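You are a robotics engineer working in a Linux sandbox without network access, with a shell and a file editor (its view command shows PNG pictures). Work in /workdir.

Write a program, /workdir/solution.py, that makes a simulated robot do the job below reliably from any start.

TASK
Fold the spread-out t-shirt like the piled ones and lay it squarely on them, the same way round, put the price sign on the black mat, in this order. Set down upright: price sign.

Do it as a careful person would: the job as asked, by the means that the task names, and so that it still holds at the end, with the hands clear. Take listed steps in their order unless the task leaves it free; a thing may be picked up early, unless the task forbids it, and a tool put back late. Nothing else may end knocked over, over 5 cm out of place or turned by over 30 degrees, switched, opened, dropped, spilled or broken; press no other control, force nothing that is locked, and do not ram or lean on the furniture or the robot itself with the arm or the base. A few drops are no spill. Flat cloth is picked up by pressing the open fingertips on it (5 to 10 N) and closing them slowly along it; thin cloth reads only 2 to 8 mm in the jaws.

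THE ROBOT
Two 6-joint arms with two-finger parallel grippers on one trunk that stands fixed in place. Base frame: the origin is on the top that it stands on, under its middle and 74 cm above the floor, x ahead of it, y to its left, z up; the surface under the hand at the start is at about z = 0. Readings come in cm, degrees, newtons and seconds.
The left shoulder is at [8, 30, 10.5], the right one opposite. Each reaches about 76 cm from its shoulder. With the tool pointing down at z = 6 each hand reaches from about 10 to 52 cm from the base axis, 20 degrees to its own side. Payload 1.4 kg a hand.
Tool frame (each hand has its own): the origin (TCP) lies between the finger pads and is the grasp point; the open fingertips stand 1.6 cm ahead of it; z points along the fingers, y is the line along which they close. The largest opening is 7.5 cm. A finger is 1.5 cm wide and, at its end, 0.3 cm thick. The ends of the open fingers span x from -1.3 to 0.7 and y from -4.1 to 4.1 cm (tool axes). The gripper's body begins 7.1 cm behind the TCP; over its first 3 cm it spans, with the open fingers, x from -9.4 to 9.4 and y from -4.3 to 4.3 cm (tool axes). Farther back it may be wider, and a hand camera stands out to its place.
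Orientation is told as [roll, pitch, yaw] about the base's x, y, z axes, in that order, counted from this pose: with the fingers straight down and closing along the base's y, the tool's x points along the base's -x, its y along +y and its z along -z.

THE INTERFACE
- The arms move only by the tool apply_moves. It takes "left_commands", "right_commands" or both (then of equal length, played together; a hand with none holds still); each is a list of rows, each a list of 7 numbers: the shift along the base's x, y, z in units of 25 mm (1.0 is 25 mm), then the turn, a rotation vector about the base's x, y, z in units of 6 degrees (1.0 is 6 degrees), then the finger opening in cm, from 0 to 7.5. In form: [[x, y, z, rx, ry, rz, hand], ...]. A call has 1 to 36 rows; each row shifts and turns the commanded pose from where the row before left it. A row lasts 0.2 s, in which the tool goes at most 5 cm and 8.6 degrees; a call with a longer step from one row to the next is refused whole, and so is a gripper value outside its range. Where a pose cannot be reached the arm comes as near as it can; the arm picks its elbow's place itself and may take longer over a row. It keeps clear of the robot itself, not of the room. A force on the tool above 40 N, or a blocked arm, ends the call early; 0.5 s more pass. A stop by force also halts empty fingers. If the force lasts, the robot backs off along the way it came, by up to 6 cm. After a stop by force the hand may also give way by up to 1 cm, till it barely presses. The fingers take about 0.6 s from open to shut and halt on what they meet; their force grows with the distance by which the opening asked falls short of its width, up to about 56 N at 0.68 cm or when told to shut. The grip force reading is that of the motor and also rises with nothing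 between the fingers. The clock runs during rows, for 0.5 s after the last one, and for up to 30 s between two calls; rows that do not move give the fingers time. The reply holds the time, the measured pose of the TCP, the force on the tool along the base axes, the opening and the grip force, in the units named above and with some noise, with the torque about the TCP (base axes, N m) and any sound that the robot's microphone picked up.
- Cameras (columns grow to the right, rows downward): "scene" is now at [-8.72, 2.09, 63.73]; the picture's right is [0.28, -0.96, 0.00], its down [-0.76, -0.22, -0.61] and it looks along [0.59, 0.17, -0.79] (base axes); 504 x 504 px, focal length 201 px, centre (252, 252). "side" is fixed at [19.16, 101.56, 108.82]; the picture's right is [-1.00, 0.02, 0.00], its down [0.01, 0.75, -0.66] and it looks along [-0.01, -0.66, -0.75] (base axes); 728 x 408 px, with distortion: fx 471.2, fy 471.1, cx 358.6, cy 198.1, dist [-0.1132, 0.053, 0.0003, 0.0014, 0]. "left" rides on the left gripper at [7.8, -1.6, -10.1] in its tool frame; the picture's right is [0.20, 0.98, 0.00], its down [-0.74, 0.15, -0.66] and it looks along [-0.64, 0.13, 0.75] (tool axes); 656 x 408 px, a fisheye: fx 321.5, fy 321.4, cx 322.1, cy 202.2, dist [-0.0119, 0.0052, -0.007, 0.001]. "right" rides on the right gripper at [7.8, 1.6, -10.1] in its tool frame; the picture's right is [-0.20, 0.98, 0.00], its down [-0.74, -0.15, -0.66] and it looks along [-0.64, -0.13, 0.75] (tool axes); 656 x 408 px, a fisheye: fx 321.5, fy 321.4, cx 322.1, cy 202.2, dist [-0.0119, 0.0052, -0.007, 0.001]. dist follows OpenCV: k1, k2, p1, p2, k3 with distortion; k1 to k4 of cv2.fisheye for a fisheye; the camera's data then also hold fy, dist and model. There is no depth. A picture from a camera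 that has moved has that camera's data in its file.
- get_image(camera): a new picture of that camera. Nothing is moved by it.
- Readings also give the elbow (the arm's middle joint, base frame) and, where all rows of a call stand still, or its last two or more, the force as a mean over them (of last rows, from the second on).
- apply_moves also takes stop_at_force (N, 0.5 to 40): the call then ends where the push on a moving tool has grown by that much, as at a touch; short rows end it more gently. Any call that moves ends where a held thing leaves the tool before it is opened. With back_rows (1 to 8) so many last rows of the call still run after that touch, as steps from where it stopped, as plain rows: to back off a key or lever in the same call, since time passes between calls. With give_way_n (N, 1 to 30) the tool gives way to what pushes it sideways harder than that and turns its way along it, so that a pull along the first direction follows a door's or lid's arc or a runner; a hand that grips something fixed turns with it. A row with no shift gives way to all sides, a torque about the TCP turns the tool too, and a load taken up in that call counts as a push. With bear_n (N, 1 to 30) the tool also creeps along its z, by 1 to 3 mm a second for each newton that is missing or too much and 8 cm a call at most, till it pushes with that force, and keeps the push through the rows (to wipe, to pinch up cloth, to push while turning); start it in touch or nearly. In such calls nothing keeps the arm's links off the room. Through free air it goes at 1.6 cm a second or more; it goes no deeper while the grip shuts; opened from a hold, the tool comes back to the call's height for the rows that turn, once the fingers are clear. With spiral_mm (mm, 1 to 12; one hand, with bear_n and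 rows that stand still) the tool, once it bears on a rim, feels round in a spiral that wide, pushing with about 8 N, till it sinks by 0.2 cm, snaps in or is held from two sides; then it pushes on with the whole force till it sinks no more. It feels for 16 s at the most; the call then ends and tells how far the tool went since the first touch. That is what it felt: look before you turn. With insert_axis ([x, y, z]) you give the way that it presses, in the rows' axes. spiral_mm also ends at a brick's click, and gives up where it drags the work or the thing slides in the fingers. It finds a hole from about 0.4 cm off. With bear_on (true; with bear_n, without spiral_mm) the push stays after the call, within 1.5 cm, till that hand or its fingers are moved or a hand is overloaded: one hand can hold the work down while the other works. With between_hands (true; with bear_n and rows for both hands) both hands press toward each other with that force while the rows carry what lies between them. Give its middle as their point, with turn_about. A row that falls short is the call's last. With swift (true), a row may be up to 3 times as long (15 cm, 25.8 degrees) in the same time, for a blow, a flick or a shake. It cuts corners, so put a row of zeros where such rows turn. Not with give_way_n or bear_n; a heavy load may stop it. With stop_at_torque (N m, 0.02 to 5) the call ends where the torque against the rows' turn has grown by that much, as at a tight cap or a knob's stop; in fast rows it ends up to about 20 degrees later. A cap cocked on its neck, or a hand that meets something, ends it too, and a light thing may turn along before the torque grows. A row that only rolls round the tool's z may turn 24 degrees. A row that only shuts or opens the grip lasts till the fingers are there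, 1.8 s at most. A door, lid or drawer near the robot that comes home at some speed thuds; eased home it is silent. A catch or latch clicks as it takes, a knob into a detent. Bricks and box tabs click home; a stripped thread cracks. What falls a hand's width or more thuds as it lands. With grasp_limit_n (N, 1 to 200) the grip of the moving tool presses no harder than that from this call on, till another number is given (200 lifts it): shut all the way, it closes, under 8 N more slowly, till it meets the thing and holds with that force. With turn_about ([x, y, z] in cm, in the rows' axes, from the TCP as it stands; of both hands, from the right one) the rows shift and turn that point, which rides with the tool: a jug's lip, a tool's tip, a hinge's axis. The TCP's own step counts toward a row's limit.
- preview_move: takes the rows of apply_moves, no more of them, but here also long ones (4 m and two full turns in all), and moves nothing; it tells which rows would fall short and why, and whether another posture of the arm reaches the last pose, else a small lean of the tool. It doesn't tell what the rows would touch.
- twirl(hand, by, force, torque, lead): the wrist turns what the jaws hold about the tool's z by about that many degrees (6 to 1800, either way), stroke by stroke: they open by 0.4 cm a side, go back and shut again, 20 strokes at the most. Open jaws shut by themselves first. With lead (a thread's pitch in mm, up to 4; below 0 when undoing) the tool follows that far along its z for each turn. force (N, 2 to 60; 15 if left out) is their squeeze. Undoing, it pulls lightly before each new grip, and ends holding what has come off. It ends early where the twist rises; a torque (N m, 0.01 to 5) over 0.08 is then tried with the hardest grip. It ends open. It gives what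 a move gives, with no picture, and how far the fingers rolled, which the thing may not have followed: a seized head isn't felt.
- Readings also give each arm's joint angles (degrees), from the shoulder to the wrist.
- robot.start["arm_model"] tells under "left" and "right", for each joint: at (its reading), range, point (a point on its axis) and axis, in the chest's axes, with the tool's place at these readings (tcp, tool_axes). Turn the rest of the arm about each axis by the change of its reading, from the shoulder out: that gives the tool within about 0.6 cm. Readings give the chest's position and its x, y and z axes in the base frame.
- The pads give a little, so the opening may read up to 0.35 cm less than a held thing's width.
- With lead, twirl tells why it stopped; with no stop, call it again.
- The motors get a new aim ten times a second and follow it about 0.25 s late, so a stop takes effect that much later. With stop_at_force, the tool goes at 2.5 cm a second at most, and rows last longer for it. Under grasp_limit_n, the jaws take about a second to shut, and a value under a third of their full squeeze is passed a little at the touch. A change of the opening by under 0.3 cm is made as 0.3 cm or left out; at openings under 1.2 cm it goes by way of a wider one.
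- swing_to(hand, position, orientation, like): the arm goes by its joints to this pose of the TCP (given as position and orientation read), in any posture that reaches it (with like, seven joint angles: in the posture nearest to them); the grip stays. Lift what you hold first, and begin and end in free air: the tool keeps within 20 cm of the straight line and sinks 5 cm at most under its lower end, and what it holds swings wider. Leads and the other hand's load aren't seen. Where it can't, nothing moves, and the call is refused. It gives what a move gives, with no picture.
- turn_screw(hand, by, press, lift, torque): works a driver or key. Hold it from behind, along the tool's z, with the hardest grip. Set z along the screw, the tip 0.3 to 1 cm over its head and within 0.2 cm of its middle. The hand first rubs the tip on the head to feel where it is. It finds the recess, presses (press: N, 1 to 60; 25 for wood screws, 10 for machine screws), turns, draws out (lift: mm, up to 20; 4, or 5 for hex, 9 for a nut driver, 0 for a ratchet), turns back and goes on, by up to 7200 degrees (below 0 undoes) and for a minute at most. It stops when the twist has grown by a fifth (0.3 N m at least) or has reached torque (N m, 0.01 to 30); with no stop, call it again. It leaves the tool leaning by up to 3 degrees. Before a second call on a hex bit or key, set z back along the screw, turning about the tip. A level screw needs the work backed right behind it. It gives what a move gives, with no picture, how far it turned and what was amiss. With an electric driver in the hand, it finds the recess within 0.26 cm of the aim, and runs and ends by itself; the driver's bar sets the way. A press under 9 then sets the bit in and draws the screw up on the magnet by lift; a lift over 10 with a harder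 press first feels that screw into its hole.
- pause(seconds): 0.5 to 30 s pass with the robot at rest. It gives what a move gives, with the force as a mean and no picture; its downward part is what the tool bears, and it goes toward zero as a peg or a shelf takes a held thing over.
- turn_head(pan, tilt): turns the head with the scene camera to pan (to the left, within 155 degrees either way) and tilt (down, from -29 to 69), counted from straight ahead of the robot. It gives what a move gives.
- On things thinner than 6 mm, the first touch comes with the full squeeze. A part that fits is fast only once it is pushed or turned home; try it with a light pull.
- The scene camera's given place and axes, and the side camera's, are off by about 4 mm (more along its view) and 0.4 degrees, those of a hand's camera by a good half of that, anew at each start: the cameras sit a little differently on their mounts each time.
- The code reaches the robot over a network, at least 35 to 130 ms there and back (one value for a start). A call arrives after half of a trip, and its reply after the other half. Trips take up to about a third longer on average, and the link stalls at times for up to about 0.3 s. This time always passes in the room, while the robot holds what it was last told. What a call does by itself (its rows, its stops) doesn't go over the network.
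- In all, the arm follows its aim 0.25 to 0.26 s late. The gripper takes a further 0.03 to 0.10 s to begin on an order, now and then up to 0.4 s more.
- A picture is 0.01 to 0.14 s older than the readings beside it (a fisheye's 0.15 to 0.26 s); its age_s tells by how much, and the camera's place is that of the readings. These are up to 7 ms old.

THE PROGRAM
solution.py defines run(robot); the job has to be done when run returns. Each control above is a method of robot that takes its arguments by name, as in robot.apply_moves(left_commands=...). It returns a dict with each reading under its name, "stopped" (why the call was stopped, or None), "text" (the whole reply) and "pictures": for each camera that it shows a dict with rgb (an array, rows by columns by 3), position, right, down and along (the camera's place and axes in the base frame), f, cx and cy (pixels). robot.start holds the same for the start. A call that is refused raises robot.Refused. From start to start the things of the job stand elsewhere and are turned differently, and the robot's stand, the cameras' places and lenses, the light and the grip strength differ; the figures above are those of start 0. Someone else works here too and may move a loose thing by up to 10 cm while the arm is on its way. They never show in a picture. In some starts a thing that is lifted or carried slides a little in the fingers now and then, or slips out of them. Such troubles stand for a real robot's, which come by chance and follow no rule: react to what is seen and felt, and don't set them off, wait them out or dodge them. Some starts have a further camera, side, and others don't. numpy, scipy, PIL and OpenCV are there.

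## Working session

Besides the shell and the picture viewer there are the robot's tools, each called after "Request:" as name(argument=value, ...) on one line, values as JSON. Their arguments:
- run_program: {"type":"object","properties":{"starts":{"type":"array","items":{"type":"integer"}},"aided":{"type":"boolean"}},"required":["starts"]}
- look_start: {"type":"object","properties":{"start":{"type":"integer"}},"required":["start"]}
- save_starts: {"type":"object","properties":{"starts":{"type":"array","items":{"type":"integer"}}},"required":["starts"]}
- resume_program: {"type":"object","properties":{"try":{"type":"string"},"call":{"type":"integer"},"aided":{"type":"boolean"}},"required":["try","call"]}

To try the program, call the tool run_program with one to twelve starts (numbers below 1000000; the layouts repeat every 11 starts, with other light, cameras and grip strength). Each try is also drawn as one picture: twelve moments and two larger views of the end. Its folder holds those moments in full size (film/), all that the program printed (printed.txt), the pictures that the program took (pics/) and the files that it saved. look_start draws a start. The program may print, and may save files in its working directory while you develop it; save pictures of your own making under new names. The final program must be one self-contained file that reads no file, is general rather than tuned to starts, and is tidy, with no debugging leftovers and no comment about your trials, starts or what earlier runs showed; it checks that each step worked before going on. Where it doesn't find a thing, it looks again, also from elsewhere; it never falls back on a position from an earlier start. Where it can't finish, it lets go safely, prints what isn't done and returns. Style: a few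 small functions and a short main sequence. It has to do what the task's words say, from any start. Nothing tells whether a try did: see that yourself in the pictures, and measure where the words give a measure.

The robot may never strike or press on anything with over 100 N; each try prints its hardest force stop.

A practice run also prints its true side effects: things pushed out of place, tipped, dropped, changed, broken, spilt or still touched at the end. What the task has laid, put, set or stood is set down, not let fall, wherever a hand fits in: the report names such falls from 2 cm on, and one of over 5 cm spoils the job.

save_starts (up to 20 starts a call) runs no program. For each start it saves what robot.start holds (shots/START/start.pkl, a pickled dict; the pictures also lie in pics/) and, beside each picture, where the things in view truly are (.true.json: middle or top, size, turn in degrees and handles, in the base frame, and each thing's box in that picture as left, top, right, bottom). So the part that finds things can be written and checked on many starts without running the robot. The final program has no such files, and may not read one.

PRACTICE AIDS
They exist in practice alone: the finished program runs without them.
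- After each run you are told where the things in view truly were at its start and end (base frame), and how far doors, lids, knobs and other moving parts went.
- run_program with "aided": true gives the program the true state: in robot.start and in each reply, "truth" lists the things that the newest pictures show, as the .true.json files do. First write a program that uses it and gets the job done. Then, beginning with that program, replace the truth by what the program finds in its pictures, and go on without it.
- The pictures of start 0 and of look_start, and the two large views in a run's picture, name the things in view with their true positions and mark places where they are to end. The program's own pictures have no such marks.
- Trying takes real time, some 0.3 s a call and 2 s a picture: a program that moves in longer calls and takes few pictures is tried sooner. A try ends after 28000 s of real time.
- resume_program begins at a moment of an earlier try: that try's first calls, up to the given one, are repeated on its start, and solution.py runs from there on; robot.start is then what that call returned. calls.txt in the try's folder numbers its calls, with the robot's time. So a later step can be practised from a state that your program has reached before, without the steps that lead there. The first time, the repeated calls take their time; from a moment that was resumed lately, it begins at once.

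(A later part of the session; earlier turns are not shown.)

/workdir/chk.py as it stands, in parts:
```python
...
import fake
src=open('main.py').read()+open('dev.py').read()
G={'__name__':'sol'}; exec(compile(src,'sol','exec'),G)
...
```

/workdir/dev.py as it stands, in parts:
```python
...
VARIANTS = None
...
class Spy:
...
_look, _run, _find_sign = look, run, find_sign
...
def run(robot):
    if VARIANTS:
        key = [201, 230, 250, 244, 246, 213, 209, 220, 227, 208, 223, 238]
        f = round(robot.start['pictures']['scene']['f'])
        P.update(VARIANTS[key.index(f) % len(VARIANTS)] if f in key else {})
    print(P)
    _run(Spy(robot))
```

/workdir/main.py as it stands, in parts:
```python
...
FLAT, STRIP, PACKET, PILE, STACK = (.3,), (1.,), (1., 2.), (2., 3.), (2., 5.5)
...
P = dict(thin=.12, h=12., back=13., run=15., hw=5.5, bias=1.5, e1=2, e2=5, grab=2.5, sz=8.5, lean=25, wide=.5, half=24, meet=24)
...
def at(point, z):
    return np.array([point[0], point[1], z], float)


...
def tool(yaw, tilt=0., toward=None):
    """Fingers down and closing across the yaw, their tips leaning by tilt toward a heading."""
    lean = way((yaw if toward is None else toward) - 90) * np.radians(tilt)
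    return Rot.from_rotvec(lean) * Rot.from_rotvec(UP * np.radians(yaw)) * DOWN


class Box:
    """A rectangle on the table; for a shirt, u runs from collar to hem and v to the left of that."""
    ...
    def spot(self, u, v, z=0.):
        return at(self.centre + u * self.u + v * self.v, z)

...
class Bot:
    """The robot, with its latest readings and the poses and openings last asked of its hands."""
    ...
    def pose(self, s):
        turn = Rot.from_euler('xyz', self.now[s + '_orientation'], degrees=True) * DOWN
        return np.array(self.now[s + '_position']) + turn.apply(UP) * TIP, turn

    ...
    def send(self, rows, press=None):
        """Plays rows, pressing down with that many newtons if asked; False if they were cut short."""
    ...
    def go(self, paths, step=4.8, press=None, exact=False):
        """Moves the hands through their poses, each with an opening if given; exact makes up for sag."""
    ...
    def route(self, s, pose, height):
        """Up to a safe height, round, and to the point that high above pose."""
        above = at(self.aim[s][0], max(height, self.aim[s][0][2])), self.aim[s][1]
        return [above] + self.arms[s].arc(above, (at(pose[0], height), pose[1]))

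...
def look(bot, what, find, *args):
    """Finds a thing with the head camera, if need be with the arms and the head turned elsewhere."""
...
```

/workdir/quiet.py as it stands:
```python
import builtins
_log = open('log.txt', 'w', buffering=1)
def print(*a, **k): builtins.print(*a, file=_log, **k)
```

View /workdir/tmp/z.png

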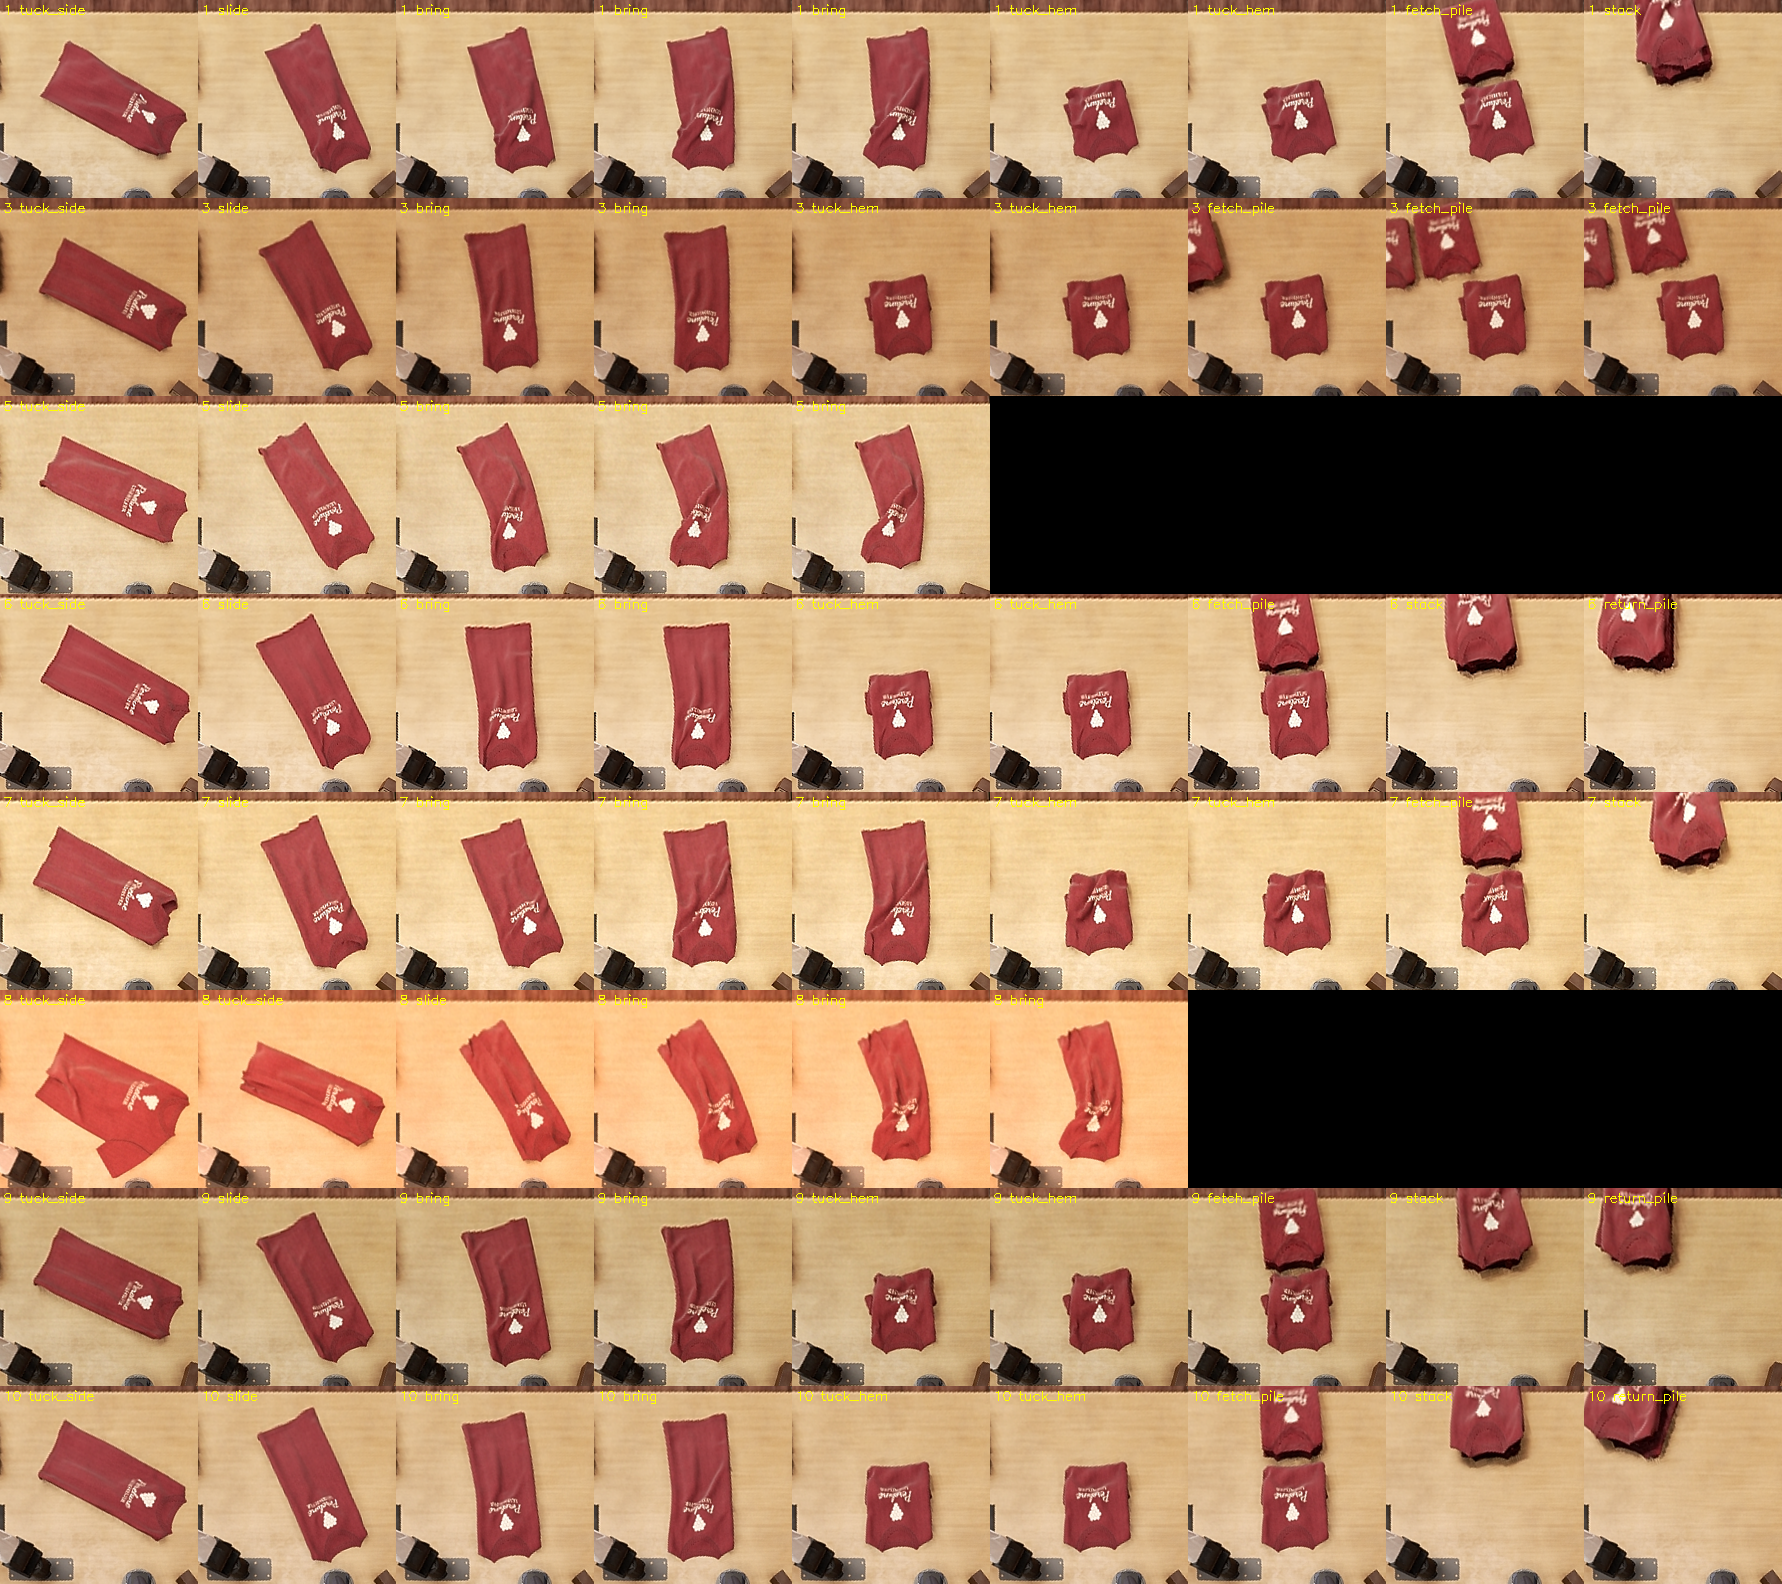

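```bash
cd /workdir && grep -n -E "stack|SEEN the pile|push" runs/023_start10/log.txt | cut -c1-140 | sed -n 1,26p; grep -n "" runs/023_start10/calls.txt | sed -n '68,76p' | cut -c1-150; grep -A3 "^#7[0-5] pic" runs/023_start10/log.txt | cut -c1-250; grep -E "STOP|push" runs/023_start3/log.txt | cut -c1-120
```

```text
109:  SEEN the pile <[44.3 52.3] a=2.4 22.5x17.5>
110:#58 147s push<fetch_pile |l [43.6 64.5  1.4] t16 F[-3  0  0] g7.49
111:#59 149s push<fetch_pile |l [43.7 64.7  0.5] t16 F[7 6 8] g7.47
112:#60 156s push<fetch_pile |l [50.4 20.4  0.1] t2 F[-8  4  1] g7.47
113:#61 158s push<fetch_pile |l [50.3 22.9 13. ] t8 F[-2  0 -2] g7.49
118:  SEEN the pile <[51.5 10.7] a=3.6 20.9x17.3>
119:#64 166s pinch<pinch_across<stack |l [34.  18.4 11.6] t30 F[5 0 2] g7.49 |r [34.2  1.9 11.4] t17 F[-6 -5 -4] g2.56
120:#65 167s pinch<pinch_across<stack |l [33.8 18.1  5.4] t31 F[0 0 2] g4.48 |r [34.1  1.8  4.5] t17 F[1 1 2] g4.55
121:#66 168s pinch<pinch_across<stack |l [34.4 17.3  2.4] t32 F[0 1 2] g4.48 |r [35.1  2.8  2.9] t18 F[-1 -1  2] g4.55
122:#67 177s pinch<pinch_across<stack |l [34.6 16.5  1. ] t34 F[-1  1  8] g0.65 |r [35.3  3.5  0.7] t20 F[-1 -1  8] g0.58
123:#68 182s stack |l [59.  18.3  6.7] t35 F[-6  1  0] g0.63 |r [59.8  4.4  6.5] t43 F[0 2 3] g0.54
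124:#69 184s let_go<stack |l [61.1 18.2 12.7] t41 F[ 0 -1 -1] g2.54 |r [62.   4.3 12.1] t51 F[7 4 3] g2.54
129:  SEEN the pile <[51.5 10.7] a=1.4 24.8x19.0>
130:#72 195s push<return_pile |r [51.1 -1.9  0.4] t25 F[-8 -4  0] g7.51
131:#73 196s push<return_pile |r [51.3 -1.8  0.3] t26 F[3 0 6] g7.51
132:#74 201s push<return_pile |r [50.4 16.1  1.5] t53 F[-2 -3  5] g7.51
133:#75 202s push<return_pile |r [49.5 12.2 11.9] t55 F[1 1 0] g7.51
138:  SEEN the pile <[53.2 26.4] a=-16.1 23.7x22.2>
139:#78 214s push<return_pile |l [49.6 15.1  1.6] t26 F[-8  6  0] g7.51
140:#79 215s push<return_pile |l [50.2 14.7  1.2] t25 F[ 1 -2  6] g7.51
141:#80 221s push<return_pile |l [46.1 44.2  3.6] t27 F[ 5 -3  5] g7.51
142:#81 223s push<return_pile |l [45.4 40.8 12.8] t26 F[ 1  0 -1] g7.51
149:  SEEN the pile <[48.4 47.1] a=20.8 27.4x22.7>
150:#84 233s push<return_pile |l [53.  35.9  2.7] t25 F[ 1 -1  3] g7.49 STOP stopped in row 24 (left hand): the force on the tool passed its
151:#85 235s push<return_pile |l [53.1 35.9  2.7] t26 F[10 -4  6] g7.49
152:#86 239s push<return_pile |l [45.5 45.   3.7] t28 F[5 0 4] g7.51
68:68 181.7 s apply_moves
69:69 183.5 s apply_moves
70:70 188.7 s apply_moves
71:71 188.8 s get_image
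72:72 194.7 s apply_moves
73:73 196.3 s apply_moves
74:74 200.7 s apply_moves
75:75 202.3 s apply_moves
76:76 207.7 s apply_moves
#71 pic scene
    T shirt [[41.5, 0.4, 5.9], [61.7, 1.7, 5.6], [61.0, 19.7, 4.9], [39.7, 21.4, 4.4]] 7.5 own [[43.8, 4.6, 4.9], [44.2, 14.4, 5.1], [44.4, 6.7, 5.0], [48.2, 9.9, 4.6]] neck [38.7, 10.9, 4.2]
    T price  [0.3, -15.2, 3.0] 38.0 0
  SEEN the pile <[51.5 10.7] a=1.4 24.8x19.0>
#58 142s push<fetch_pile |l [41.9 63.2  2.6] t9 F[2 1 8] g7.50
#59 143s push<fetch_pile |l [41.9 63.2  2.6] t9 F[-5 -4  4] g7.50
#60 146s push<fetch_pile |l [42.2 51.5  2.4] t3 F[-5 -4 -2] g7.50 STOP stopped in row 11 (left hand): the force on the t
#61 148s push<fetch_pile |l [42.2 56.1 13.2] t10 F[1 0 0] g7.50
#64 153s push<fetch_pile |l [41.5 55.3  2.4] t0 F[3 4 9] g7.47
#65 154s push<fetch_pile |l [41.5 55.3  2.5] t0 F[-2  1  5] g7.47
#66 160s push<fetch_pile |l [47.5 22.3  1.8] t1 F[-6  2  2] g7.50
#67 162s push<fetch_pile |l [47.4 25.2 13.4] t4 F[-2 -1 -2] g7.50
#70 168s push<fetch_pile |l [42.9 35.   2.2] t1 F[2 1 8] g7.47
#71 170s push<fetch_pile |l [42.9 35.   2.2] t1 F[-1  1  4] g7.47
#72 172s push<fetch_pile |l [46.5 21.6  1.8] t1 F[-6  3  1] g7.50
#73 174s push<fetch_pile |l [45.9 25.  13.4] t4 F[-1 -1 -2] g7.50
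```

```bash
cd /workdir && python3 - <<'EOF'
import pickle
from tools import start
m=start(0)['arm_model']
import json, numpy as np
def conv(o):
    if isinstance(o,dict): return {k:conv(v) for k,v in o.items()}
    return np.array(o).tolist()
open('model.txt','w').write('MODEL = '+repr(conv(m))+'\n')
print({s:round(start(s)['pictures']['scene']['f'],1) for s in range(60)})
EOF
python3 - <<'EOF'
s=open('/workdir/dev.py').read()
s=s.replace('''    if VARIANTS:
        key = [201, 230, 250, 244, 246, 213, 209, 220, 227, 208, 223, 238]
        f = round(robot.start['pictures']['scene']['f'])
        P.update(VARIANTS[key.index(f) % len(VARIANTS)] if f in key else {})
''','''    robot.start.setdefault('arm_model', MODEL)
    if VARIANTS and 'scene' in robot.start['pictures']:
        f = robot.start['pictures']['scene']['f']
        k = int(np.argmin(np.abs(np.array(KEYS) - f)))
        P.update(VARIANTS[k % len(VARIANTS)] if abs(KEYS[k] - f) < .002 else {})
''')
s=s.replace("    _run(Spy(robot))","    (globals().get('experiment') or _run)(Spy(robot))")
open('/workdir/dev.py','w').write(s)
s=open('/workdir/chk.py').read()
s=s.replace("open('dev.py').read()","open('dev.py').read()+open('model.txt').read()")
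open('/workdir/chk.py','w').write(s)
EOF
cat > mk.sh <<'EOF'
#!/bin/bash
# usage: mk.sh "VARIANTS-expression" "starts" [experiment.py]
cat quiet.py main.py dev.py model.txt $3 > solution.py
echo "VARIANTS = ${1:-None}" >> solution.py
python3 -c "
from tools import start
print('KEYS =',[float(start(s)['pictures']['scene']['f']) for s in ${2:-range(12)}])" >> solution.py
python3 -c "import ast;ast.parse(open('/workdir/solution.py').read())"
EOF
cat > x1.py <<'EOF'


def drag(bot, pile, goal, holds, z, force, step):
    def poses(share, heights):
        box = Box(pile.centre + (goal.centre - pile.centre) * share, pile.angle + (goal.angle - pile.angle) * share)
        return {s: (box.spot(u, v, heights[s]), tool(box.angle + yaw), P.get('gap', 7.5)) for s, (u, v, yaw) in holds.items()}
    start = poses(0, dict.fromkeys(holds, z + 1.))
    bot.go({s: bot.route(s, pose[:2], 14) + [(at(pose[0], z + 4), *pose[1:]), pose] for s, pose in start.items()})
    bot.send({s: [[0, 0, 0, 0, 0, 0, P.get('gap', 7.5)]] * 6 for s in holds}, force)
    steps = [poses(share, {s: bot.aim[s][0][2] for s in holds}) for share in np.linspace(0, 1, 9)[1:]]
    bot.go({s: [step[s] for step in steps] for s in holds}, step, force)
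    bot.go({s: [(at(tip, 14), turn)] for s in holds for tip, turn in [bot.pose(s)]}, 4)


def experiment(robot):
    bot = Bot(robot)
    if robot.start['time_s'] < 1:
        pile = look(bot, 'the pile', find_garment, Box((44, 52), 0), PILE)
        for goal in Box((44, 38), P['rot']), Box((43.6, 52.5), 0):
            drag(bot, pile, goal, {'left': (0, 0, P['yaw'])}, 4, P['force'], P['step'])
            pile = look(bot, 'the pile', find_garment, goal, PILE)
    else:
        pile = look(bot, 'the pile', find_garment, Box((50, 10), 0), STACK)
        for force, dx, dy in (5, -6, 10), (9, -2, 14), (3, 0, 14):
            drag(bot, pile, Box(pile.spot(dx, dy), 0), {'left': (-2, 0, 0)}, 6.5, force, 2.5)
            pile = look(bot, 'the pile', find_garment, pile, STACK)
EOF
./mk.sh "[dict(force=2,step=2.5,rot=0,yaw=0),dict(force=5,step=2.5,rot=0,yaw=0),dict(force=9,step=2.5,rot=0,yaw=0),dict(force=5,step=2.5,rot=25,yaw=0),dict(force=9,step=2.5,rot=25,yaw=0),dict(force=5,step=2.5,rot=25,yaw=90)]" "[1,12,23,34,45,56]" x1.py; tail -1 solution.py
```

```text
{0: 201.4, 1: 229.5, 2: 250.1, 3: 243.5, 4: 245.7, 5: 213.2, 6: 208.8, 7: 220.2, 8: 226.6, 9: 207.6, 10: 223.4, 11: 237.9, 12: 255.8, 13: 259.7, 14: 202.4, 15: 258.0, 16: 219.9, 17: 191.7, 18: 227.8, 19: 209.1, 20: 246.8, 21: 235.3, 22: 259.8, 23: 247.2, 24: 197.5, 25: 189.4, 26: 241.4, 27: 208.6, 28: 222.0, 29: 201.6, 30: 223.8, 31: 255.5, 32: 248.0, 33: 187.9, 34: 211.5, 35: 196.0, 36: 256.5, 37: 201.2, 38: 255.4, 39: 208.1, 40: 229.9, 41: 231.3, 42: 205.5, 43: 209.0, 44: 260.0, 45: 239.7, 46: 193.1, 47: 201.9, 48: 215.2, 49: 188.7, 50: 250.2, 51: 194.7, 52: 261.2, 53: 209.8, 54: 202.0, 55: 229.4, 56: 209.7, 57: 206.9, 58: 226.0, 59: 214.9}
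KEYS = [229.5, 255.8, 247.2, 211.5, 239.7, 209.7]
```

Request:
run_program(starts=[1,12,23,34,45,56], aided=true)

```text
start 1: the program ran to its end; ended at 25 s after 14 calls; force stops 0; side effects: tee pile was pushed out of place; picture: runs/024_start1/film.png
truly, at the start (base frame, cm): red t-shirt middle [29.6, 3.5, 0.2], its own corners (two of the hem, then the upper outer ends) [[55.4, -8.7, 0.2], [49.3, 24.1, 0.2], [13.7, 26.2, 0.2], [22.9, -23.4, 0.3]], the middle of its top edge [9.7, -0.2, 0.2], 100% lying open; price sign middle [5.8, -14.6, 3.0], turned 131.0 degrees; black mat top [21.0, 47.0, 0.2], turned 90.0 degrees; folded red t-shirt middle [44.2, 52.2, 3.1], turned 91.0 degrees; folded red t-shirt middle [43.1, 52.9, 1.0], turned 89.0 degrees
truly, at the end (base frame, cm): red t-shirt middle [29.6, 3.5, 0.2], its own corners (two of the hem, then the upper outer ends) [[55.4, -8.7, 0.2], [49.3, 24.1, 0.2], [13.7, 26.2, 0.2], [22.9, -23.4, 0.3]], the middle of its top edge [9.7, -0.2, 0.2], 100% lying open; price sign middle [5.8, -14.6, 3.0], turned 131.0 degrees; black mat top [21.0, 47.0, 0.2], turned 90.0 degrees; folded red t-shirt middle [43.3, 53.8, 1.0], turned 88.0 degrees; folded red t-shirt middle [45.4, 42.8, 2.7], turned 86.0 degrees

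start 12: the program ran to its end; ended at 25 s after 14 calls; force stops 0; side effects: tee pile was pushed out of place; picture: runs/024_start12/film.png
truly, at the start (base frame, cm): red t-shirt middle [29.6, 3.5, 0.2], its own corners (two of the hem, then the upper outer ends) [[55.4, -8.7, 0.2], [49.3, 24.1, 0.2], [13.7, 26.2, 0.2], [22.9, -23.4, 0.3]], the middle of its top edge [9.7, -0.2, 0.2], 100% lying open; price sign middle [5.8, -14.6, 3.0], turned 131.0 degrees; black mat top [21.0, 47.0, 0.2], turned 90.0 degrees; folded red t-shirt middle [44.2, 52.2, 3.1], turned 91.0 degrees; folded red t-shirt middle [43.1, 52.9, 1.0], turned 89.0 degrees
truly, at the end (base frame, cm): red t-shirt middle [29.6, 3.5, 0.2], its own corners (two of the hem, then the upper outer ends) [[55.4, -8.7, 0.2], [49.3, 24.1, 0.2], [13.7, 26.2, 0.2], [22.9, -23.4, 0.3]], the middle of its top edge [9.7, -0.2, 0.2], 100% lying open; price sign middle [5.8, -14.6, 3.0], turned 131.0 degrees; black mat top [21.0, 47.0, 0.2], turned 90.0 degrees; folded red t-shirt middle [45.4, 49.8, 3.1], turned 83.0 degrees; folded red t-shirt middle [44.4, 46.3, 1.0], turned 86.0 degrees

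start 23: the program ran to its end; ended at 25 s after 14 calls; force stops 0; side effects: none; picture: runs/024_start23/film.png
truly, at the start (base frame, cm): red t-shirt middle [29.6, 3.5, 0.2], its own corners (two of the hem, then the upper outer ends) [[55.4, -8.7, 0.2], [49.3, 24.1, 0.2], [13.7, 26.2, 0.2], [22.9, -23.4, 0.3]], the middle of its top edge [9.7, -0.2, 0.2], 100% lying open; price sign middle [5.8, -14.6, 3.0], turned 131.0 degrees; black mat top [21.0, 47.0, 0.2], turned 90.0 degrees; folded red t-shirt middle [44.2, 52.2, 3.1], turned 91.0 degrees; folded red t-shirt middle [43.1, 52.9, 1.0], turned 89.0 degrees
truly, at the end (base frame, cm): red t-shirt middle [29.6, 3.5, 0.2], its own corners (two of the hem, then the upper outer ends) [[55.4, -8.7, 0.2], [49.3, 24.1, 0.2], [13.7, 26.2, 0.2], [22.9, -23.4, 0.3]], the middle of its top edge [9.7, -0.2, 0.2], 100% lying open; price sign middle [5.8, -14.6, 3.0], turned 131.0 degrees; black mat top [21.0, 47.0, 0.2], turned 90.0 degrees; folded red t-shirt middle [43.3, 49.1, 3.1], turned 90.0 degrees; folded red t-shirt middle [42.4, 51.5, 1.0], turned 88.0 degrees

start 34: the program ran to its end; ended at 25 s after 14 calls; force stops 0; side effects: tee pile was pushed out of place; picture: runs/024_start34/film.png
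truly, at the start (base frame, cm): red t-shirt middle [29.6, 3.5, 0.2], its own corners (two of the hem, then the upper outer ends) [[55.4, -8.7, 0.2], [49.3, 24.1, 0.2], [13.7, 26.2, 0.2], [22.9, -23.4, 0.3]], the middle of its top edge [9.7, -0.2, 0.2], 100% lying open; price sign middle [5.8, -14.6, 3.0], turned 131.0 degrees; black mat top [21.0, 47.0, 0.2], turned 90.0 degrees; folded red t-shirt middle [44.2, 52.2, 3.1], turned 91.0 degrees; folded red t-shirt middle [43.1, 52.9, 1.0], turned 89.0 degrees
truly, at the end (base frame, cm): red t-shirt middle [29.6, 3.5, 0.2], its own corners (two of the hem, then the upper outer ends) [[55.4, -8.7, 0.2], [49.3, 24.1, 0.2], [13.7, 26.2, 0.2], [22.9, -23.4, 0.3]], the middle of its top edge [9.7, -0.2, 0.2], 100% lying open; price sign middle [5.8, -14.6, 3.0], turned 131.0 degrees; black mat top [21.0, 47.0, 0.2], turned 90.0 degrees; folded red t-shirt middle [43.5, 54.8, 1.0], turned 84.0 degrees; folded red t-shirt middle [43.7, 46.9, 3.1], turned 98.0 degrees

start 45: the program ran to its end; ended at 24 s after 14 calls; force stops 0; side effects: tee pile was pushed out of place; picture: runs/024_start45/film.png
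truly, at the start (base frame, cm): red t-shirt middle [29.6, 3.5, 0.2], its own corners (two of the hem, then the upper outer ends) [[55.4, -8.7, 0.2], [49.3, 24.1, 0.2], [13.7, 26.2, 0.2], [22.9, -23.4, 0.3]], the middle of its top edge [9.7, -0.2, 0.2], 100% lying open; price sign middle [5.8, -14.6, 3.0], turned 131.0 degrees; black mat top [21.0, 47.0, 0.2], turned 90.0 degrees; folded red t-shirt middle [44.2, 52.2, 3.1], turned 91.0 degrees; folded red t-shirt middle [43.1, 52.9, 1.0], turned 89.0 degrees
truly, at the end (base frame, cm): red t-shirt middle [29.6, 3.5, 0.2], its own corners (two of the hem, then the upper outer ends) [[55.4, -8.7, 0.2], [49.3, 24.1, 0.2], [13.7, 26.2, 0.2], [22.9, -23.4, 0.3]], the middle of its top edge [9.7, -0.2, 0.2], 100% lying open; price sign middle [5.8, -14.6, 3.0], turned 131.0 degrees; black mat top [21.0, 47.0, 0.2], turned 90.0 degrees; folded red t-shirt middle [44.4, 49.1, 3.1], turned 95.0 degrees; folded red t-shirt middle [42.5, 45.5, 1.0], turned 101.0 degrees

start 56: the program ran to its end; ended at 24 s after 14 calls; force stops 0; side effects: tee pile was pushed out of place; picture: runs/024_start56/film.png
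truly, at the start (base frame, cm): red t-shirt middle [29.6, 3.5, 0.2], its own corners (two of the hem, then the upper outer ends) [[55.4, -8.7, 0.2], [49.3, 24.1, 0.2], [13.7, 26.2, 0.2], [22.9, -23.4, 0.3]], the middle of its top edge [9.7, -0.2, 0.2], 100% lying open; price sign middle [5.8, -14.6, 3.0], turned 131.0 degrees; black mat top [21.0, 47.0, 0.2], turned 90.0 degrees; folded red t-shirt middle [44.2, 52.2, 3.1], turned 91.0 degrees; folded red t-shirt middle [43.1, 52.9, 1.0], turned 89.0 degrees
truly, at the end (base frame, cm): red t-shirt middle [29.6, 3.5, 0.2], its own corners (two of the hem, then the upper outer ends) [[55.4, -8.7, 0.2], [49.3, 24.1, 0.2], [13.7, 26.2, 0.2], [22.9, -23.4, 0.3]], the middle of its top edge [9.7, -0.2, 0.2], 100% lying open; price sign middle [5.8, -14.6, 3.0], turned 131.0 degrees; black mat top [21.0, 47.0, 0.2], turned 90.0 degrees; folded red t-shirt middle [43.1, 52.5, 1.0], turned 89.0 degrees; folded red t-shirt middle [42.3, 43.1, 3.0], turned 83.0 degrees
```

```bash
cd /workdir; for s in 1 12 23 34 45 56; do echo == $s; grep -E "T folded|drag" runs/024_start$s/log.txt | cut -c1-70 | tr -d '\n' | sed 's/drag<experiment//g; s/   T folded//g' | cut -c1-900; echo; done
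```

```text
== 1
  [44.2, 52.2, 3.1] 91.0 0  [43.1, 52.9, 1.0] 89.0 0#3 6s  |l [42.8 52.3  5.8] t1 F[-1 -1  2] g7.50#4 8s  |l [42.8 52.3  4.2] t1 F[4 1 3] g7.50#5 10s  |l [43.9 39.2  3.7] t2 F[8 3 3] g7.50#6 11s  |l [44.1 39.  13.9] t8 F[-2  1 -2] g7.50  [43.1, 52.7, 1.0] 89.0 0  [45.0, 40.0, 2.5] 89.0 9#9 17s  |l [42.2 45.   6.7] t0 F[0 0 1] g7.50#10 19s  |l [42.7 45.2  5. ] t1 F[1 1 2] g7.50#11 21s  |l [43.3 50.7  3.6] t2 F[-9 -7  2] g7.50#12 22s  |l [43.4 50.8 13.8] t13 F[2 2 2] g7.50  [43.3, 53.8, 1.0] 88.0 0  [45.4, 42.8, 2.7] 86.0 11

== 12
  [44.2, 52.2, 3.1] 91.0 0  [43.1, 52.9, 1.0] 89.0 0#3 6s  |l [41.4 50.4  5.9] t0 F[ 0 -1  2] g7.49#4 8s  |l [41.8 50.6  4.2] t1 F[2 2 3] g7.49#5 10s  |l [43.9 39.6  3.7] t2 F[6 6 7] g7.49#6 11s  |l [44.1 39.4 13.4] t8 F[ 0  0 -1] g7.49  [44.5, 44.4, 1.0] 89.0 0  [45.8, 41.9, 3.1] 91.0 0#9 17s  |l [42.9 40.8  5.9] t0 F[0 0 2] g7.49#10 19s  |l [43.5 41.   4.3] t1 F[0 0 4] g7.49#11 21s  |l [43.9 51.4  3.8] t2 F[-8 -7  3] g7.49#12 23s  |l [44.  51.4 12.8] t13 F[2 2 3] g7.49  [45.4, 49.8, 3.1] 83.0 0  [44.4, 46.3, 1.0] 86.0 0

== 23
  [44.2, 52.2, 3.1] 91.0 0  [43.1, 52.9, 1.0] 89.0 0#3 6s  |l [44.7 52.8  5.8] t4 F[0 0 1] g7.50#4 8s  |l [44.8 52.9  3.8] t4 F[6 3 5] g7.50#5 10s  |l [44.3 39.8  3.7] t3 F[ 5  7 10] g7.45#6 11s  |l [44.6 39.3 12.2] t8 F[-1  0 -2] g7.50  [42.7, 42.0, 1.0] 87.0 0  [43.5, 39.4, 3.1] 88.0 0#9 18s  |l [43.8 40.5  5. ] t0 F[ 0 -1  2] g7.50#10 19s  |l [44.4 40.7  3.6] t2 F[5 2 8] g7.50#11 22s  |l [44.  50.7  3.6] t2 F[-6 -9  7] g7.45#12 23s  |l [44.1 50.7 12. ] t13 F[1 1 2] g7.50  [43.3, 49.1, 3.1] 90.0 0  [42.4, 51.5, 1.0] 88.0 0

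== 34
  [44.2, 52.2, 3.1] 91.0 0  [43.1, 52.9, 1.0] 89.0 0#3 6s  |l [43.  51.9  5.2] t0 F[-8 -5 -3] g7.50#4 8s  |l [43.4 52.2  3.9] t0 F[7 4 5] g7.50#5 10s  |l [43.6 39.6  3.7] t2 F[6 5 7] g7.50#6 12s  |l [43.8 39.3 13.9] t8 F[-1  0 -1] g7.50  [42.2, 47.3, 1.0] 96.0 0  [44.3, 40.5, 3.1] 110.0 0#9 17s  |l [42.4 43.   5.6] t0 F[ 0 -1  2] g7.50#10 19s  |l [42.9 43.2  4.1] t1 F[0 1 3] g7.50#11 21s  |l [42.9 50.7  3.7] t1 F[ -8 -10   5] g7.47#12 22s  |l [42.9 50.8 13.3] t12 F[3 2 3] g7.50  [43.5, 54.8, 1.0] 84.0 0  [43.7, 46.9, 3.1] 98.0 0

== 45
  [44.2, 52.2, 3.1] 91.0 0  [43.1, 52.9, 1.0] 89.0 0#3 6s  |l [42.9 51.6  5.7] t1 F[0 0 2] g7.50#4 8s  |l [43.1 51.7  3.8] t1 F[7 4 6] g7.49#5 10s  |l [43.7 39.7  3.6] t2 F[ 5  6 10] g7.47#6 11s  |l [44.2 39.6 12.3] t7 F[-1 -2 -2] g7.50  [42.7, 43.6, 1.0] 103.0 0  [44.8, 40.6, 3.1] 109.0 0#9 16s  |l [43.3 41.1  4.8] t1 F[-1  0  2] g7.50#10 18s  |l [43.7 41.3  3.6] t2 F[2 0 6] g7.49#11 20s  |l [43.3 50.   3.7] t2 F[-7 -8  8] g7.46#12 21s  |l [43.6 50.1 12.1] t12 F[4 2 4] g7.50  [44.4, 49.1, 3.1] 95.0 0  [42.5, 45.5, 1.0] 101.0 0

== 56
  [44.2, 52.2, 3.1] 91.0 0  [43.1, 52.9, 1.0] 89.0 0#3 6s  |l [43.5 52.6  6. ] t1 F[ 0 -1  2] g7.50#4 8s  |l [43.7 52.7  4.2] t1 F[3 1 3] g7.50#5 10s  |l [44.8 39.   3.2] t2 F[6 3 5] g7.50#6 11s  |l [45.8 39.3 13.4] t4 F[ 1  0 -2] g7.50  [43.0, 52.2, 1.0] 90.0 0  [44.9, 40.1, 2.6] 105.0 9#9 17s  |l [43.4 45.2  6.5] t0 F[0 0 2] g7.50#10 18s  |l [43.9 45.5  4.9] t1 F[1 1 2] g7.50#11 21s  |l [43.8 50.8  3.7] t2 F[-6 -8  4] g7.49#12 22s  |l [44.3 51.  13. ] t11 F[4 3 4] g7.50  [43.1, 52.5, 1.0] 89.0 0  [42.3, 43.1, 3.0] 83.0 12
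```

```bash
cd /workdir && for s in 1 6 7 9; do echo == $s; awk '/stack/{f=1} f' runs/023_start$s/log.txt | grep -E "T folded|push<|T shirt" | sed 's/push<return_pile//; s/ own.*neck/ neck/' | cut -c1-130 | head -22; done; python3 seq.py 023 "[1,6,7,9,10]" "['stack','return_pile']" 5 4.5 "(32,68,-5,72)"
```

```text
== 1
    T shirt [[40.8, 5.1, 5.4], [61.2, 8.1, 6.5], [59.8, 24.8, 4.5], [41.8, 24.6, 4.0]] 9.2 neck [41.6, 13.9, 4.7]
#78 206s  |r [51.2  2.   1.1] t29 F[-2  0  3] g7.50
#79 208s  |r [51.2  2.1  1.1] t29 F[1 0 4] g7.50
#80 210s  |r [48.3 14.6  2.3] t46 F[ -6 -12   8] g7.50
#81 212s  |r [47.2 12.1 11.7] t50 F[-1 -1 -2] g7.50
    T shirt [[59.2, 14.5, 6.5], [64.3, 30.5, 3.8], [46.7, 36.7, 4.0], [38.9, 18.7, 5.4]] 9.0 neck [42.8, 26.8, 4.6]
#84 223s  |l [46.9 11.9  1.2] t25 F[-10   8  -1] g7.50
#85 225s  |l [47.6 11.4  0.9] t24 F[ 3 -4  5] g7.49
#86 231s  |l [43.5 43.2  2.2] t26 F[ 4 -5  7] g7.50
#87 233s  |l [43.5 40.2 13.3] t25 F[ 0  0 -2] g7.50
    T shirt [[54.8, 44.5, 6.4], [60.0, 60.6, 3.3], [42.5, 66.7, 3.3], [34.5, 48.9, 5.4]] 8.9 neck [38.3, 57.0, 4.6]
    T folded [45.7, 52.9, 3.1] 84.0 0
    T folded [44.8, 51.8, 1.0] 86.0 0
    T shirt [[54.8, 44.5, 6.4], [60.0, 60.6, 3.3], [42.5, 66.7, 3.3], [34.5, 48.9, 5.4]] 8.9 neck [38.3, 57.0, 4.6]
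    T folded [45.7, 52.9, 3.1] 84.0 0
    T folded [44.8, 51.8, 1.0] 86.0 0
    T shirt [[54.8, 44.5, 6.4], [60.0, 60.6, 3.3], [42.5, 66.7, 3.3], [34.5, 48.9, 5.4]] 8.9 neck [38.3, 57.0, 4.6]
    T folded [45.7, 52.9, 3.1] 84.0 0
    T folded [44.8, 51.8, 1.0] 86.0 0
    T shirt [[54.8, 44.5, 6.4], [60.0, 60.6, 3.3], [42.5, 66.7, 3.3], [34.5, 48.9, 5.4]] 8.9 neck [38.3, 57.0, 4.6]
    T folded [45.7, 52.9, 3.1] 84.0 0
    T folded [44.8, 51.8, 1.0] 86.0 0
== 6
    T shirt [[41.7, 2.6, 4.7], [61.1, 5.2, 4.8], [59.5, 22.1, 5.3], [38.5, 21.1, 4.6]] 7.3 neck [38.7, 12.4, 4.3]
#72 196s  |r [51.1  0.1  1.1] t27 F[-1  0  3] g7.50
#73 198s  |r [51.1  0.1  1.1] t27 F[2 1 4] g7.50
#74 201s  |r [49.8 14.4  2.5] t50 F[-4 -5  2] g7.50
#75 202s  |r [48.8 12.2 12.4] t54 F[ 0 -1 -1] g7.50
    T shirt [[59.9, 14.2, 4.9], [62.0, 31.4, 5.1], [41.2, 34.7, 4.5], [40.0, 16.6, 5.2]] 7.4 neck [39.5, 26.3, 4.3]
#78 214s  |l [49.8 12.1  2. ] t24 F[-2  1  1] g7.48
#79 216s  |l [49.9 11.9  0.9] t24 F[-1  0  2] g7.48
#80 221s  |l [45.3 45.5  2. ] t28 F[ 5 -2  6] g7.48
#81 223s  |l [45.8 41.5 12.7] t26 F[ 1  0 -1] g7.48
    T shirt [[36.5, 47.6, 6.5], [56.2, 47.0, 6.9], [57.1, 64.0, 2.7], [36.1, 65.5, 1.8]] 8.7 neck [35.0, 57.3, 3.7]
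    T folded [45.3, 54.2, 3.2] 87.0 13
    T folded [45.3, 45.6, 1.0] 92.0 0
    T shirt [[36.5, 47.6, 6.5], [56.2, 47.0, 6.9], [57.1, 64.0, 2.7], [36.1, 65.5, 1.8]] 8.7 neck [35.0, 57.3, 3.7]
    T folded [45.3, 54.2, 3.2] 87.0 13
    T folded [45.3, 45.6, 1.0] 92.0 0
    T shirt [[36.5, 47.6, 6.5], [56.2, 47.0, 6.9], [57.1, 64.0, 2.7], [36.1, 65.5, 1.8]] 8.7 neck [35.0, 57.3, 3.7]
    T folded [45.3, 54.2, 3.2] 87.0 13
    T folded [45.3, 45.6, 1.0] 92.0 0
== 7
    T shirt [[44.0, -1.2, 6.1], [61.1, 1.8, 7.5], [61.2, 18.3, 5.3], [40.3, 18.8, 4.6]] 8.9 neck [41.2, 6.1, 4.4]
#78 224s  |r [51.2 -2.3  2.2] t25 F[-2 -1  2] g7.50
#79 225s  |r [51.2 -2.3  1.8] t25 F[0 0 4] g7.50
#80 230s  |r [49.9 15.1  3.3] t49 F[-6 -5  4] g7.50
#81 232s  |r [48.9 11.9 11.6] t52 F[1 1 0] g7.50
    T shirt [[56.5, 9.7, 6.5], [67.9, 22.2, 5.1], [51.9, 35.9, 4.7], [41.2, 21.0, 4.2]] 8.7 neck [44.4, 25.5, 4.5]
#84 242s  |l [53.5  8.1  2. ] t24 F[-1  1  2] g7.49
#85 244s  |l [53.7  7.9  1.6] t25 F[ 7 -7  7] g7.47
#86 250s  |l [44.  44.2  2.2] t25 F[ 5 -3  2] g7.47
#87 252s  |l [44.4 40.8 13.7] t25 F[ 2  1 -2] g7.49
    T shirt [[51.6, 34.2, 6.3], [68.6, 36.6, 5.0], [65.5, 57.4, 4.5], [46.1, 50.6, 4.8]] 8.4 neck [53.1, 54.6, 4.5]
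    T folded [51.1, 42.3, 1.0] 36.0 0
    T folded [57.2, 45.1, 3.1] 11.0 0
#90 262s  |l [56.3 30.4  2.7] t25 F[-6  2  1] g7.49
#91 264s  |l [56.5 30.4  2.2] t25 F[ 5 -3  7] g7.49
#92 268s  |l [44.7 44.9  3.7] t27 F[ 4 -2  4] g7.50
#93 270s  |l [44.3 41.  12.8] t26 F[ 1  1 -2] g7.49
    T shirt [[56.4, 36.6, 5.2], [66.7, 53.8, 4.1], [47.4, 61.1, 4.8], [41.5, 43.6, 5.9]] 8.7 neck [55.3, 59.6, 4.3]
    T folded [45.2, 50.1, 1.0] 10.0 0
    T folded [52.7, 48.8, 3.1] -23.0 0
#96 280s  |l [45.1 34.9  1.4] t25 F[ 1 -1  1] g7.49
#97 282s  |l [45.4 34.8  0.3] t24 F[ 2 -1  6] g7.49
== 9
    T shirt [[41.5, -2.3, 4.9], [60.0, 1.9, 6.8], [57.2, 18.6, 6.3], [36.7, 16.5, 6.1]] 7.9 neck [37.9, 6.9, 4.3]
#72 220s  |r [49.5 -2.1  0.9] t24 F[-4 -2  1] g7.50
#73 222s  |r [49.7 -2.1  0.5] t25 F[2 0 4] g7.50
#74 226s  |r [48.8 14.6  2. ] t46 F[-1 -3  3] g7.50
#75 228s  |r [47.  11.9 11.8] t50 F[1 0 1] g7.47
    T shirt [[40.8, 14.3, 3.4], [59.8, 14.9, 5.6], [59.5, 32.4, 5.4], [41.7, 36.2, 5.0]] 7.6 neck [38.5, 23.4, 4.3]
    T folded [50.1, 26.0, 3.1] 83.0 0
#78 239s  |l [47.2 12.5  1.6] t25 F[-3  3  0] g7.50
#79 241s  |l [47.7 12.1  0.9] t24 F[0 0 2] g7.50
#80 242s  |l [48.3 14.4  0.8] t23 F[ 2 -2  0] g7.50 STOP stopped in row 5 (left hand): the force on the tool passed its limit at 4
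#81 244s  |l [48.6  9.9 13.6] t25 F[ 2 -1  0] g7.50
    T shirt [[40.7, 15.3, 3.5], [59.8, 15.8, 5.5], [59.7, 33.4, 5.4], [41.9, 37.4, 5.0]] 7.6 neck [38.6, 24.6, 4.3]
    T folded [50.2, 27.0, 3.1] 83.0 0
#84 255s  |l [47.5 13.4  1.8] t25 F[-7  3  0] g7.50
#85 257s  |l [48.  13.1  1. ] t24 F[-1  0  3] g7.50
#86 258s  |l [49.  16.4  0.8] t23 F[ 2 -2  0] g7.50 STOP stopped in row 6 (left hand): the force on the tool passed its limit at 4
#87 260s  |l [49.1 12.2 13.3] t26 F[ 1  0 -1] g7.50
    T shirt [[41.2, 17.2, 3.5], [60.4, 18.3, 5.5], [59.6, 35.9, 5.4], [41.7, 39.3, 5.0]] 7.6 neck [38.8, 26.4, 4.3]
    T folded [50.4, 29.3, 3.1] 85.0 0
    T folded [49.1, 27.7, 1.0] 85.0 0
#90 271s  |l [48.5 15.1  1.7] t25 F[1 0 2] g7.50
#91 273s  |l [48.7 15.   0.7] t24 F[-1 -1  4] g7.50
```

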